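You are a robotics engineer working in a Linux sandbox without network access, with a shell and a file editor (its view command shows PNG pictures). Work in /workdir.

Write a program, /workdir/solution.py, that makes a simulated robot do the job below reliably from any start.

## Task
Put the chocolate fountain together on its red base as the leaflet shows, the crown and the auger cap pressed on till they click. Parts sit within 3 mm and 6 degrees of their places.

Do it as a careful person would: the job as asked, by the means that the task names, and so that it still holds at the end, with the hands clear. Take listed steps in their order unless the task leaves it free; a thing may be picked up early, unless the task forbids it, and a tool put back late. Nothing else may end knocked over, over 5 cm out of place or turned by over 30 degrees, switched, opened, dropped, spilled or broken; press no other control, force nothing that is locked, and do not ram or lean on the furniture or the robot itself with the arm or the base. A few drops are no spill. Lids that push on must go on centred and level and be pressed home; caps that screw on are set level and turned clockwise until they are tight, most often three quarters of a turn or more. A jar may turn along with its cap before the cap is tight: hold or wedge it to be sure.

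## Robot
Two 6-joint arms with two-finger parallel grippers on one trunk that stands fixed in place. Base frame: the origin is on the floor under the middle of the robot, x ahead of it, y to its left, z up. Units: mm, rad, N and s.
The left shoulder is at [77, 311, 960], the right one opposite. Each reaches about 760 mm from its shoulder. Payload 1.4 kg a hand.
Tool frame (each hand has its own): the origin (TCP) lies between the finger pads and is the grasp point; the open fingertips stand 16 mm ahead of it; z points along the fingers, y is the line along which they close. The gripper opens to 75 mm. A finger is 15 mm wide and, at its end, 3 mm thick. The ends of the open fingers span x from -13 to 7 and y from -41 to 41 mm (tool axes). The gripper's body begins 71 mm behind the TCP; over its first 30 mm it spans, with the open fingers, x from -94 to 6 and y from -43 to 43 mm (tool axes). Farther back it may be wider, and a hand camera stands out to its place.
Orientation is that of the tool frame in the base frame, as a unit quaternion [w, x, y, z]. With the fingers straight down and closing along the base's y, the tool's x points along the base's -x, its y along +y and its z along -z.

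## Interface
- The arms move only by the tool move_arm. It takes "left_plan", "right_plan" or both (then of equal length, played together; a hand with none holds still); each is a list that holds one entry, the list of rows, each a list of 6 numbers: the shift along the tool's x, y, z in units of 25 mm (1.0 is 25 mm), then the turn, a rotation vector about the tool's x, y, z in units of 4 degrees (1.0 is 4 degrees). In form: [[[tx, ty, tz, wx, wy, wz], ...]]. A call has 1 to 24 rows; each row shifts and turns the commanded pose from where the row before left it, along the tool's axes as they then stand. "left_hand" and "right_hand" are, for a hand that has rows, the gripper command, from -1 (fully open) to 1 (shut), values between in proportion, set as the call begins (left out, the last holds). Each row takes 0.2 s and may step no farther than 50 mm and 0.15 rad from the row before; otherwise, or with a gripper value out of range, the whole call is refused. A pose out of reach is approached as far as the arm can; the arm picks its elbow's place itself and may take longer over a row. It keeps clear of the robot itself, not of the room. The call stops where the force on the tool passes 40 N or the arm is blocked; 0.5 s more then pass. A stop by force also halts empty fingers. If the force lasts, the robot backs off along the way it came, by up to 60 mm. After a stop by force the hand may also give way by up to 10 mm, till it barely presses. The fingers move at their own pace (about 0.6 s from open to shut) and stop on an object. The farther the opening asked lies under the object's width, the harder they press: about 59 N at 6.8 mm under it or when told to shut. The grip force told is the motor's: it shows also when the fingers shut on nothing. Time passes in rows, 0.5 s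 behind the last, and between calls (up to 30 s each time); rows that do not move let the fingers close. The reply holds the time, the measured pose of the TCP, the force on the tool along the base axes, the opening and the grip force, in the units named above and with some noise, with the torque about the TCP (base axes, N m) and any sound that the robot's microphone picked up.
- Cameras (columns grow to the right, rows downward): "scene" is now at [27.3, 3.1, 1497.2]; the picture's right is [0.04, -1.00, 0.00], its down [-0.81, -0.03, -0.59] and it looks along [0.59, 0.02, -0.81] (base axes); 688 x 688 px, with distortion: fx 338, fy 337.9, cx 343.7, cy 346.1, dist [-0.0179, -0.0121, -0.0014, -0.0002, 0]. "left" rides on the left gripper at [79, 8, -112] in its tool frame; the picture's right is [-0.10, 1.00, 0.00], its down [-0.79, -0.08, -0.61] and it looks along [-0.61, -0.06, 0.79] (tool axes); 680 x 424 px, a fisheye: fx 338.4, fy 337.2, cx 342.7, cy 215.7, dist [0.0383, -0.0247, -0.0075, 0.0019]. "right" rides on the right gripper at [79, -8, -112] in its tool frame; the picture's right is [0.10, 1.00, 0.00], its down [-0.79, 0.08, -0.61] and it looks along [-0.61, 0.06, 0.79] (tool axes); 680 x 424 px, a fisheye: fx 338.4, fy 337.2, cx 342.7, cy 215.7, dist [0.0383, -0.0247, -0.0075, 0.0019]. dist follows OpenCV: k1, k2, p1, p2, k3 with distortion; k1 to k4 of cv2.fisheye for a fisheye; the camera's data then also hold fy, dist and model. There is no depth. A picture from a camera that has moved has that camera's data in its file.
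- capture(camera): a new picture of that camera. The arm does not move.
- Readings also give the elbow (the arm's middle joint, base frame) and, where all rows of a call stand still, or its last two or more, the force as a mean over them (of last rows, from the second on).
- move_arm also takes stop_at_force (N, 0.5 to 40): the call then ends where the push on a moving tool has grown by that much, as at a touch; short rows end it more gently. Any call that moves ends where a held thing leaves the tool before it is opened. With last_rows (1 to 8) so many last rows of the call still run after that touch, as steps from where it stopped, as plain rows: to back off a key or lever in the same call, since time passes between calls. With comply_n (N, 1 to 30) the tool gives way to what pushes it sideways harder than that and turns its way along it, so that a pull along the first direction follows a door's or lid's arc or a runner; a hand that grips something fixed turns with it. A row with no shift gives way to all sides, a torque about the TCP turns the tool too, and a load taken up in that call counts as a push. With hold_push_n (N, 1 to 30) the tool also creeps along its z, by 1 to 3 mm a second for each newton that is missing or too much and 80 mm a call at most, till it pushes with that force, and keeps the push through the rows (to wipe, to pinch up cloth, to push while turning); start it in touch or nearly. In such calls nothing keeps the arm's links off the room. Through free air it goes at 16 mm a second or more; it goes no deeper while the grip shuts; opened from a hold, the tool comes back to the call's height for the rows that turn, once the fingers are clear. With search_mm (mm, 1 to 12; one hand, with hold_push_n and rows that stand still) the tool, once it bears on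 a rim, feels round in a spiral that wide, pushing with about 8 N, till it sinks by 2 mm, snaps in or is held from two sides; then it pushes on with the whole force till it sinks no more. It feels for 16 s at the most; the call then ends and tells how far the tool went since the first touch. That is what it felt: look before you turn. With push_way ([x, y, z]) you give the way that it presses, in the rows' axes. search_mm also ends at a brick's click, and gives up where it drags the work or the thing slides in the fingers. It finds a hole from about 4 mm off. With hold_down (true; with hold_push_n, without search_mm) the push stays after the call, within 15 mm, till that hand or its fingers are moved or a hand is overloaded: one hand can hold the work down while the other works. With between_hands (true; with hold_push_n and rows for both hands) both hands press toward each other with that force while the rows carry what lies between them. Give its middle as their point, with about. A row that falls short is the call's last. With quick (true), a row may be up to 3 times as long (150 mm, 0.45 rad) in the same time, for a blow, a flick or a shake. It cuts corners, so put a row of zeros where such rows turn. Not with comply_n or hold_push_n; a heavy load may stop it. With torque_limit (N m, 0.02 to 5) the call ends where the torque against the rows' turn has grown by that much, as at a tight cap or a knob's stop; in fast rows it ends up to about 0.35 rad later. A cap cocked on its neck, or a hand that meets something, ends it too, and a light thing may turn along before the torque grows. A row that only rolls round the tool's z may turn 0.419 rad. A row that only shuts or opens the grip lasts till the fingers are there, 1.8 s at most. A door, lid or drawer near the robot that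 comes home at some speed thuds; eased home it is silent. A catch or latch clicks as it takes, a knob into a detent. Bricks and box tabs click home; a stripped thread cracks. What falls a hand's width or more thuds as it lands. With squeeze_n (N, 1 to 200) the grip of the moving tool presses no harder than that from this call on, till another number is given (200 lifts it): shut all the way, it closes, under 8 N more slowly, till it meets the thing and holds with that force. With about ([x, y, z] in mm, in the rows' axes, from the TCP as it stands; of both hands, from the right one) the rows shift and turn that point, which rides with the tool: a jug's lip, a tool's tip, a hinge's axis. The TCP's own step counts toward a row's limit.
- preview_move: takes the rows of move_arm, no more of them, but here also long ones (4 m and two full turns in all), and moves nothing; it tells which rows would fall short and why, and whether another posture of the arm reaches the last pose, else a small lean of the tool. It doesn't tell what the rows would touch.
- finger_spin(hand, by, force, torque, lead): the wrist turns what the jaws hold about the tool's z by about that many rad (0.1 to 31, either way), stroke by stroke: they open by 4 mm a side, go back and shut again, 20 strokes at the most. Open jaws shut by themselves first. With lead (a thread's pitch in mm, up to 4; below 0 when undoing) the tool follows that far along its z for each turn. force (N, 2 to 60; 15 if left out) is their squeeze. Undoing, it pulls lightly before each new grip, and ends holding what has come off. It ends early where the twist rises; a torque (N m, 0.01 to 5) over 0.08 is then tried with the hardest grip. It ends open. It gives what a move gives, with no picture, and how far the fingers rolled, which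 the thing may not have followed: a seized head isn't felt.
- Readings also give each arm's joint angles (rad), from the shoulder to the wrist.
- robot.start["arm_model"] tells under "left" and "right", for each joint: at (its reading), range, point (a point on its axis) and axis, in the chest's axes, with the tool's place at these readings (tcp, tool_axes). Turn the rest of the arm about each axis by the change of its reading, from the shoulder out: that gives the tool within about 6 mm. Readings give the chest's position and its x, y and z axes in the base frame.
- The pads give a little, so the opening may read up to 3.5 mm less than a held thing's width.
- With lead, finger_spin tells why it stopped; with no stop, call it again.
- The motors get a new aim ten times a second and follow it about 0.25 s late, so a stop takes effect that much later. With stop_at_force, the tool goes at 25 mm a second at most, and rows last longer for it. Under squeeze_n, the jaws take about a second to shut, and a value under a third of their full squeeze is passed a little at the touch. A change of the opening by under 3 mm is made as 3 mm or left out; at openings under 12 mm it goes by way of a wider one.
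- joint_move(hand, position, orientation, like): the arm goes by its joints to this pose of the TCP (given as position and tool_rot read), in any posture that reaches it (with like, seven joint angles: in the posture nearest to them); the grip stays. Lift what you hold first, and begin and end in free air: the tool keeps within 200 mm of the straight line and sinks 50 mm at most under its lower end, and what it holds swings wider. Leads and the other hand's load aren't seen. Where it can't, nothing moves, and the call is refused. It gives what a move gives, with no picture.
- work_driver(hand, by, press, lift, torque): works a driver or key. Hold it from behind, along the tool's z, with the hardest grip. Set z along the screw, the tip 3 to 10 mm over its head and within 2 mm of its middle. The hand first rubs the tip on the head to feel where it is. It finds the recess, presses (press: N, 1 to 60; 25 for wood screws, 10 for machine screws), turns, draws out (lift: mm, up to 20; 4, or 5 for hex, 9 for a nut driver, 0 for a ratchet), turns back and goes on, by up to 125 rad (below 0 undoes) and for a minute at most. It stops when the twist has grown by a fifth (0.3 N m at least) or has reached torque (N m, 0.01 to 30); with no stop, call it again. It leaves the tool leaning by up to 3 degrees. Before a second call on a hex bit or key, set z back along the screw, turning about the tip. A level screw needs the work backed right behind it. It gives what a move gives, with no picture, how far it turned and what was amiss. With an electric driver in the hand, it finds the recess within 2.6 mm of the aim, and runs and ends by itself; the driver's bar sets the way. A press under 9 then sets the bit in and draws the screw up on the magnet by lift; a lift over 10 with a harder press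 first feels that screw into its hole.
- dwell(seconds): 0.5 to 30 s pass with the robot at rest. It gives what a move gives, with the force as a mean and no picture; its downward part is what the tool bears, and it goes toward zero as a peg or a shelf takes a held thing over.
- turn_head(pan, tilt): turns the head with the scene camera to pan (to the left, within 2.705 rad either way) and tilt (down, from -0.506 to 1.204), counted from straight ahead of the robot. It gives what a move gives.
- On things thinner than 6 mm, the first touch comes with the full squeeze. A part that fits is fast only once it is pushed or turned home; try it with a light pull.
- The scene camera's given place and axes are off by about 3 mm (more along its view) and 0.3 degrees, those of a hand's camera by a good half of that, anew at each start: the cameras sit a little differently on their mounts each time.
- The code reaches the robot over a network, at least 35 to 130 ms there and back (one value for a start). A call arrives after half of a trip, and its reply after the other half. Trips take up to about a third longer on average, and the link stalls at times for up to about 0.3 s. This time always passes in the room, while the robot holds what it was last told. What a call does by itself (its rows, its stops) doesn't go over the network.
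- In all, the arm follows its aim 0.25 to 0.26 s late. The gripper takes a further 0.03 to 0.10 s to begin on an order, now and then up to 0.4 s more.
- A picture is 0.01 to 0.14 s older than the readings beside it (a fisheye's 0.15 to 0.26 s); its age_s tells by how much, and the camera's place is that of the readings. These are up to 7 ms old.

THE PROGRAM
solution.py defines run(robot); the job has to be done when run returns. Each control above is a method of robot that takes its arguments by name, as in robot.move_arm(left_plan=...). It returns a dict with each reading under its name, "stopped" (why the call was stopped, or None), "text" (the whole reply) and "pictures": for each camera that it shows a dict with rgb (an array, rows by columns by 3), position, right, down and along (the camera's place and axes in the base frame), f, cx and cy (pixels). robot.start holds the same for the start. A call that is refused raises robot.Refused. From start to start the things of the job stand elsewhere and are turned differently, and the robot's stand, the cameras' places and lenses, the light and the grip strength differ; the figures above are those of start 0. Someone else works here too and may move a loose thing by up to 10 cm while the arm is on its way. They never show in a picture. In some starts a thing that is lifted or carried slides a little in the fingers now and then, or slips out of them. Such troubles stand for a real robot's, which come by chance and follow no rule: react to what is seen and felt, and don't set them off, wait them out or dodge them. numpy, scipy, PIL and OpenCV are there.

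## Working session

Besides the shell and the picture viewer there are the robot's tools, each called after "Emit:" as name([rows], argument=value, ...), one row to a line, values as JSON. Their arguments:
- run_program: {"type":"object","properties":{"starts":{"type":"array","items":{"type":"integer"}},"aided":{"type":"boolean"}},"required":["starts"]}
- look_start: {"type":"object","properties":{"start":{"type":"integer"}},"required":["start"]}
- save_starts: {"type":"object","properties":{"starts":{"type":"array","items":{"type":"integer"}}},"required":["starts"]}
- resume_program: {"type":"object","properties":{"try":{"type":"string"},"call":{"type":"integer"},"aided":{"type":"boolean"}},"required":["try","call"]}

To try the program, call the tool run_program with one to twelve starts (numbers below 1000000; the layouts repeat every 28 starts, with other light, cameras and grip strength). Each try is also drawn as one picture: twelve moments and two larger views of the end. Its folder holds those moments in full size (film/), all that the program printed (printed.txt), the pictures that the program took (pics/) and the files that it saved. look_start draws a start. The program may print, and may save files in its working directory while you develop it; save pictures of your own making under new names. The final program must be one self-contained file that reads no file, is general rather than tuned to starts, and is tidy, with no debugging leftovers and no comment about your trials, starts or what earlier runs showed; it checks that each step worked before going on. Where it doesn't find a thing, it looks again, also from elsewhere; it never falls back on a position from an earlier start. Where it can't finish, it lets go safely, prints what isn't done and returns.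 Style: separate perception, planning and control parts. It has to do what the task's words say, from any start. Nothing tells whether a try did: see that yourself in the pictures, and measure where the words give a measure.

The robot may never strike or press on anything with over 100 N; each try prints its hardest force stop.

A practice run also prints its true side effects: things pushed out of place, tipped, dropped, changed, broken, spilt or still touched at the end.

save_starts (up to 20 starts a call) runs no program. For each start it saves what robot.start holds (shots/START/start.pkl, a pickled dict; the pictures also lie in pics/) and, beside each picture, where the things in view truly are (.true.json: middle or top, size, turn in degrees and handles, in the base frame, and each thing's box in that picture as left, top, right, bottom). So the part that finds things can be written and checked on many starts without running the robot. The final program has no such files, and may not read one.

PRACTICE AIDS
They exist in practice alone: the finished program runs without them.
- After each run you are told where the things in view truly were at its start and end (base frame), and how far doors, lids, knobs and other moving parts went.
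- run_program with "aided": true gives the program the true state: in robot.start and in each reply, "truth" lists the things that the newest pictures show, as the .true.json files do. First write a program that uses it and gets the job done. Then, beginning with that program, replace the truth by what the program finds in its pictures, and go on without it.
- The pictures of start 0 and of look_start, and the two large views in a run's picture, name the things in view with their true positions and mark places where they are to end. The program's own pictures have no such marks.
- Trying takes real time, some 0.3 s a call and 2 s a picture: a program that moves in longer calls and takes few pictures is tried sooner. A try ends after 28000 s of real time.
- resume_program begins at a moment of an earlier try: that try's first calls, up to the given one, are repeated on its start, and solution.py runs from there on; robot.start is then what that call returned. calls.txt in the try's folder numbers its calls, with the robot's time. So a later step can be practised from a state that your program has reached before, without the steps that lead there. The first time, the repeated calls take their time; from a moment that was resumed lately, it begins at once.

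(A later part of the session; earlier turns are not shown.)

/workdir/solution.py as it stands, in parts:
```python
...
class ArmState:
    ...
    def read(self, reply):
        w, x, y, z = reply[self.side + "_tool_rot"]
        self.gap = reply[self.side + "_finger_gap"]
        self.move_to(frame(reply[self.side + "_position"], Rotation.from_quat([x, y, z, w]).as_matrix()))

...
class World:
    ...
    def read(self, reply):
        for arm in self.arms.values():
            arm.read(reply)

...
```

View /workdir/runs/044_start136/film.png

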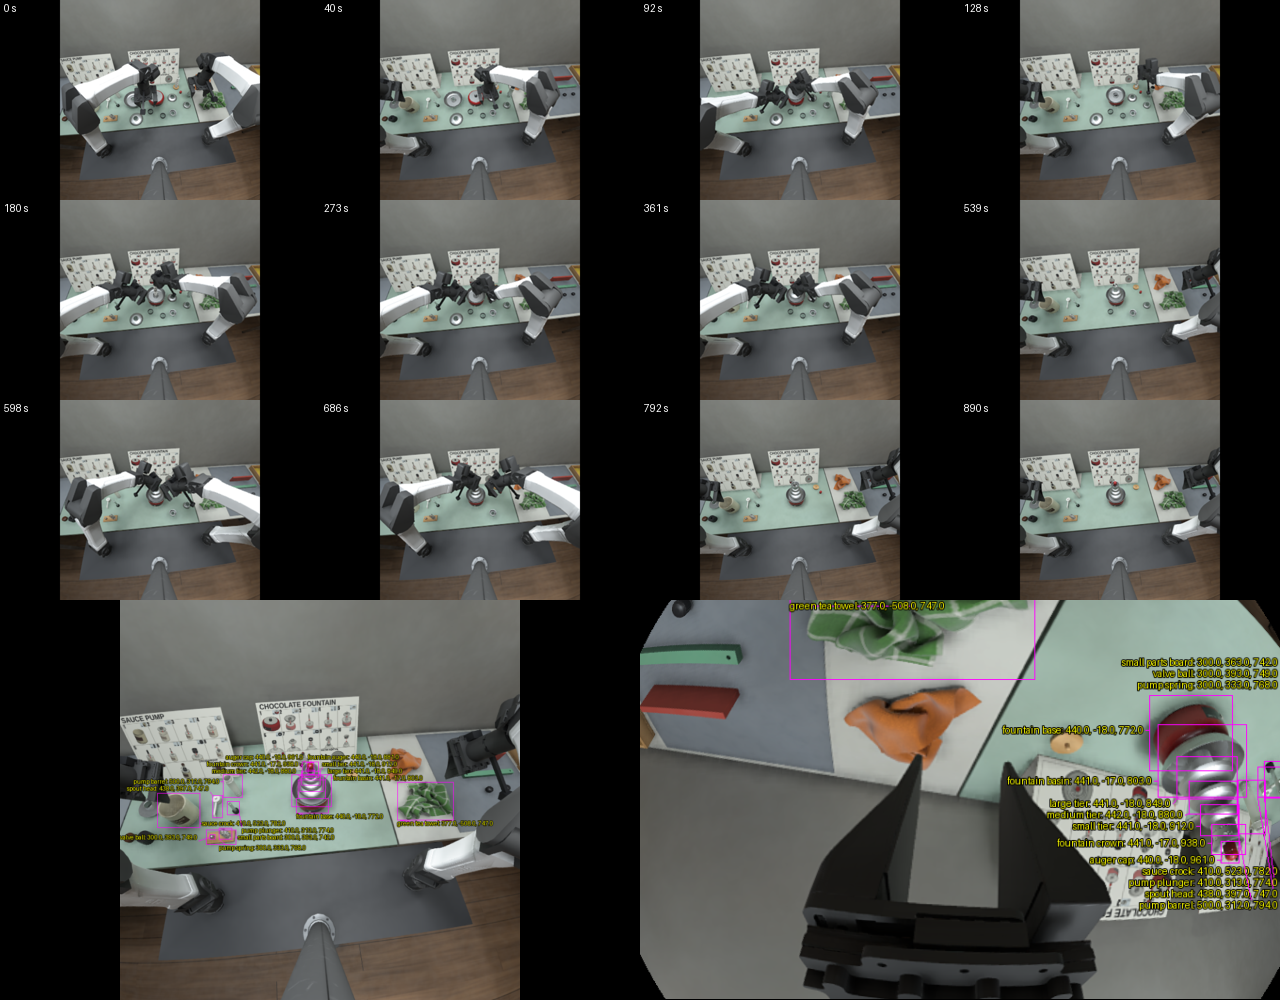

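View /workdir/runs/044_start133/film.png

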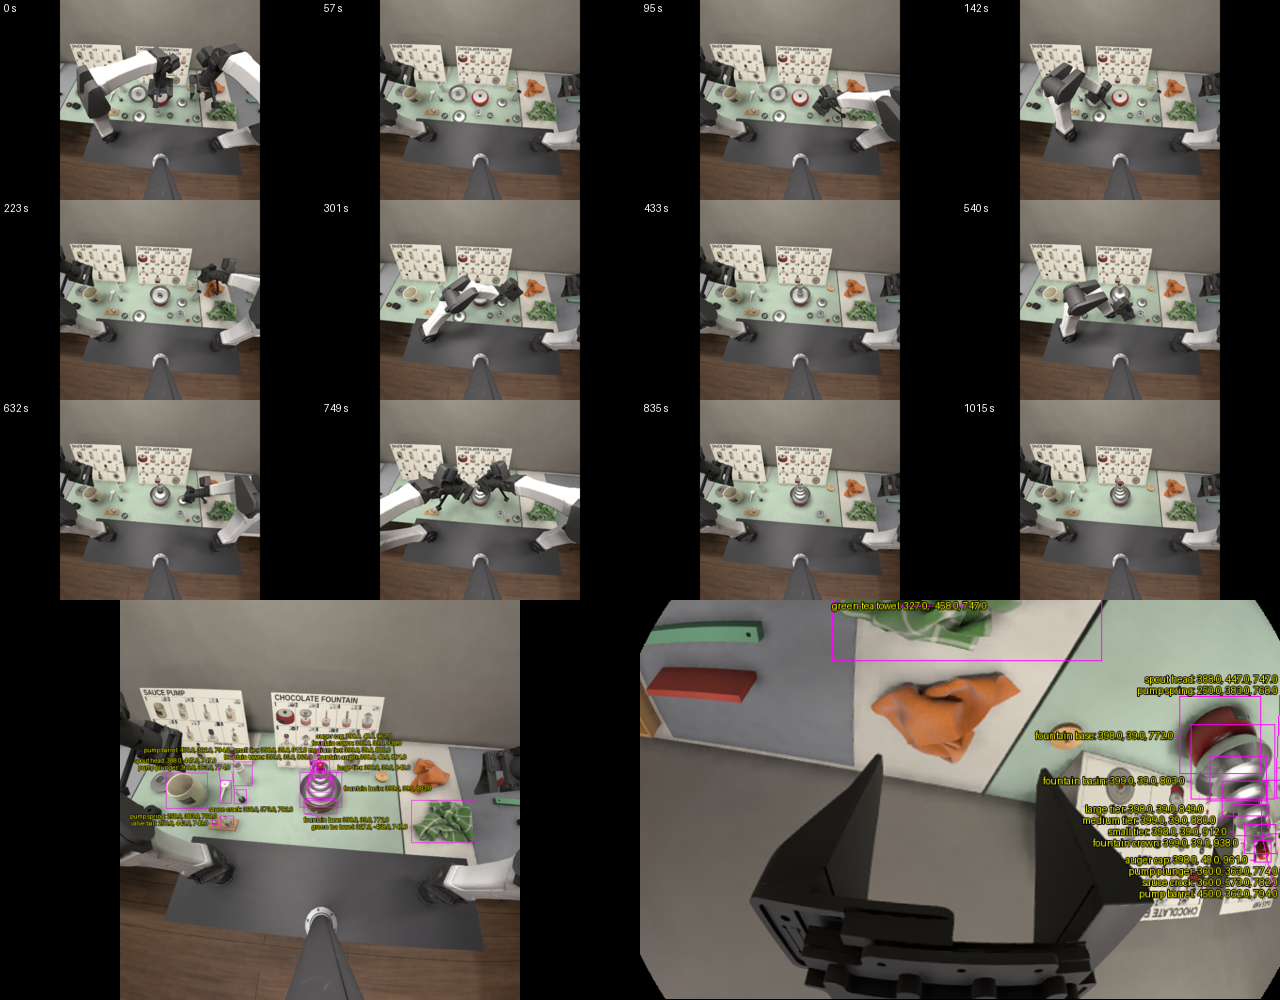

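```bash
cd /workdir; for d in runs/042_* runs/043_* runs/044_*; do echo "== $d: $(grep -v '^$' $d/printed.txt | grep -iE 'trouble|mounted|not done' | tr '\n' '|')"; done; ls runs/044_start136; echo; for d in runs/042_* runs/043_* runs/044_*; do echo "$d clicks: $(grep -ci click $d/calls.txt) thuds: $(grep -ci thud $d/calls.txt)"; done; head -5 runs/044_start136/calls.txt
```

```text
== runs/042_start110: All parts are mounted.|
== runs/042_start111: All parts are mounted.|
== runs/042_start112: All parts are mounted.|
== runs/042_start113: All parts are mounted.|
== runs/042_start114: Trouble: the spacer is not where it was|All parts are mounted.|
== runs/042_start115: All parts are mounted.|
== runs/042_start116: All parts are mounted.|
== runs/042_start117: All parts are mounted.|
== runs/042_start118: All parts are mounted.|
== runs/042_start119: All parts are mounted.|
== runs/042_start120: Trouble: the spacer is not where it was|All parts are mounted.|
== runs/042_start121: Trouble: the cap is not where it was|All parts are mounted.|
== runs/043_start122: All parts are mounted.|
== runs/043_start123: All parts are mounted.|
== runs/043_start124: All parts are mounted.|
== runs/043_start125: All parts are mounted.|
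== runs/043_start126: Trouble: the left arm stopped short: stopped in row 5 (left hand): the held thing left the tool; the commanded pose is now the measured one|All parts are mounted.|
== runs/043_start127: All parts are mounted.|
== runs/043_start128: All parts are mounted.|
== runs/043_start129: Trouble: the right arm stopped short: stopped in row 5 (right hand): the held thing left the tool; the commanded pose is now the measured one|All parts are mounted.|
== runs/044_start130: All parts are mounted.|
== runs/044_start131: All parts are mounted.|
== runs/044_start132: All parts are mounted.|
== runs/044_start133: Trouble: the basin is not where it was|Trouble: the tower has slid in the fingers|All parts are mounted.|
== runs/044_start134: All parts are mounted.|
== runs/044_start135: All parts are mounted.|
== runs/044_start136: All parts are mounted.|
== runs/044_start137: All parts are mounted.|
calls.txt
film
film.png
pics
printed.txt
solution.py

runs/042_start110 clicks: 0 thuds: 0
runs/042_start111 clicks: 0 thuds: 0
runs/042_start112 clicks: 0 thuds: 0
runs/042_start113 clicks: 0 thuds: 0
runs/042_start114 clicks: 0 thuds: 0
runs/042_start115 clicks: 0 thuds: 0
runs/042_start116 clicks: 0 thuds: 0
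runs/042_start117 clicks: 0 thuds: 0
runs/042_start118 clicks: 0 thuds: 0
runs/042_start119 clicks: 0 thuds: 0
runs/042_start120 clicks: 0 thuds: 0
runs/042_start121 clicks: 0 thuds: 0
runs/043_start122 clicks: 0 thuds: 0
runs/043_start123 clicks: 0 thuds: 0
runs/043_start124 clicks: 0 thuds: 0
runs/043_start125 clicks: 0 thuds: 0
runs/043_start126 clicks: 0 thuds: 0
runs/043_start127 clicks: 0 thuds: 0
runs/043_start128 clicks: 0 thuds: 0
runs/043_start129 clicks: 0 thuds: 0
runs/044_start130 clicks: 0 thuds: 0
runs/044_start131 clicks: 0 thuds: 0
runs/044_start132 clicks: 0 thuds: 0
runs/044_start133 clicks: 0 thuds: 0
runs/044_start134 clicks: 0 thuds: 0
runs/044_start135 clicks: 0 thuds: 0
runs/044_start136 clicks: 0 thuds: 0
runs/044_start137 clicks: 0 thuds: 0
1 0.2 s preview_move
2 4.4 s move_arm
3 4.6 s preview_move
4 7.2 s move_arm
5 7.3 s capture
```

```bash
cd /workdir; grep -n -i "click" solution.py; echo; grep -nE "truth|open\(|pickle|imwrite|np\.save|np\.load|os\.|environ" solution.py; python -c "import ast;ast.parse(open('solution.py').read());print('parses')"; cmp solution.py runs/044_start137/solution.py && echo "same as tested"
```

```text
1137:    click: float = 0    # about how hard it has to be pressed on, in N
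1169:    Step("crown", 56, 15, 1, (50, 45, 54), 245, {"tower": 205.5}, 195.5, click=10),
1170:    Step("cap", 21.2, 6, 3, (48, 43, 38), 245, {"auger": 229.5}, 218, click=12, rolls=(25, -25)),
1320:        own += self.press_cost(self.world.arms[side], seated, step.click)
1608:                                for word in ("snap", "click"))
2008:        """Lowers the held part on to the stack, presses it on if it has to click, and lets go."""
2018:        if step.click and near and not hand.snapped:
2021:        if not near or step.click and not hand.snapped:
2023:        if step.click:      # it stays on, whatever follows
2029:        if not step.click:

parses
same as tested
```

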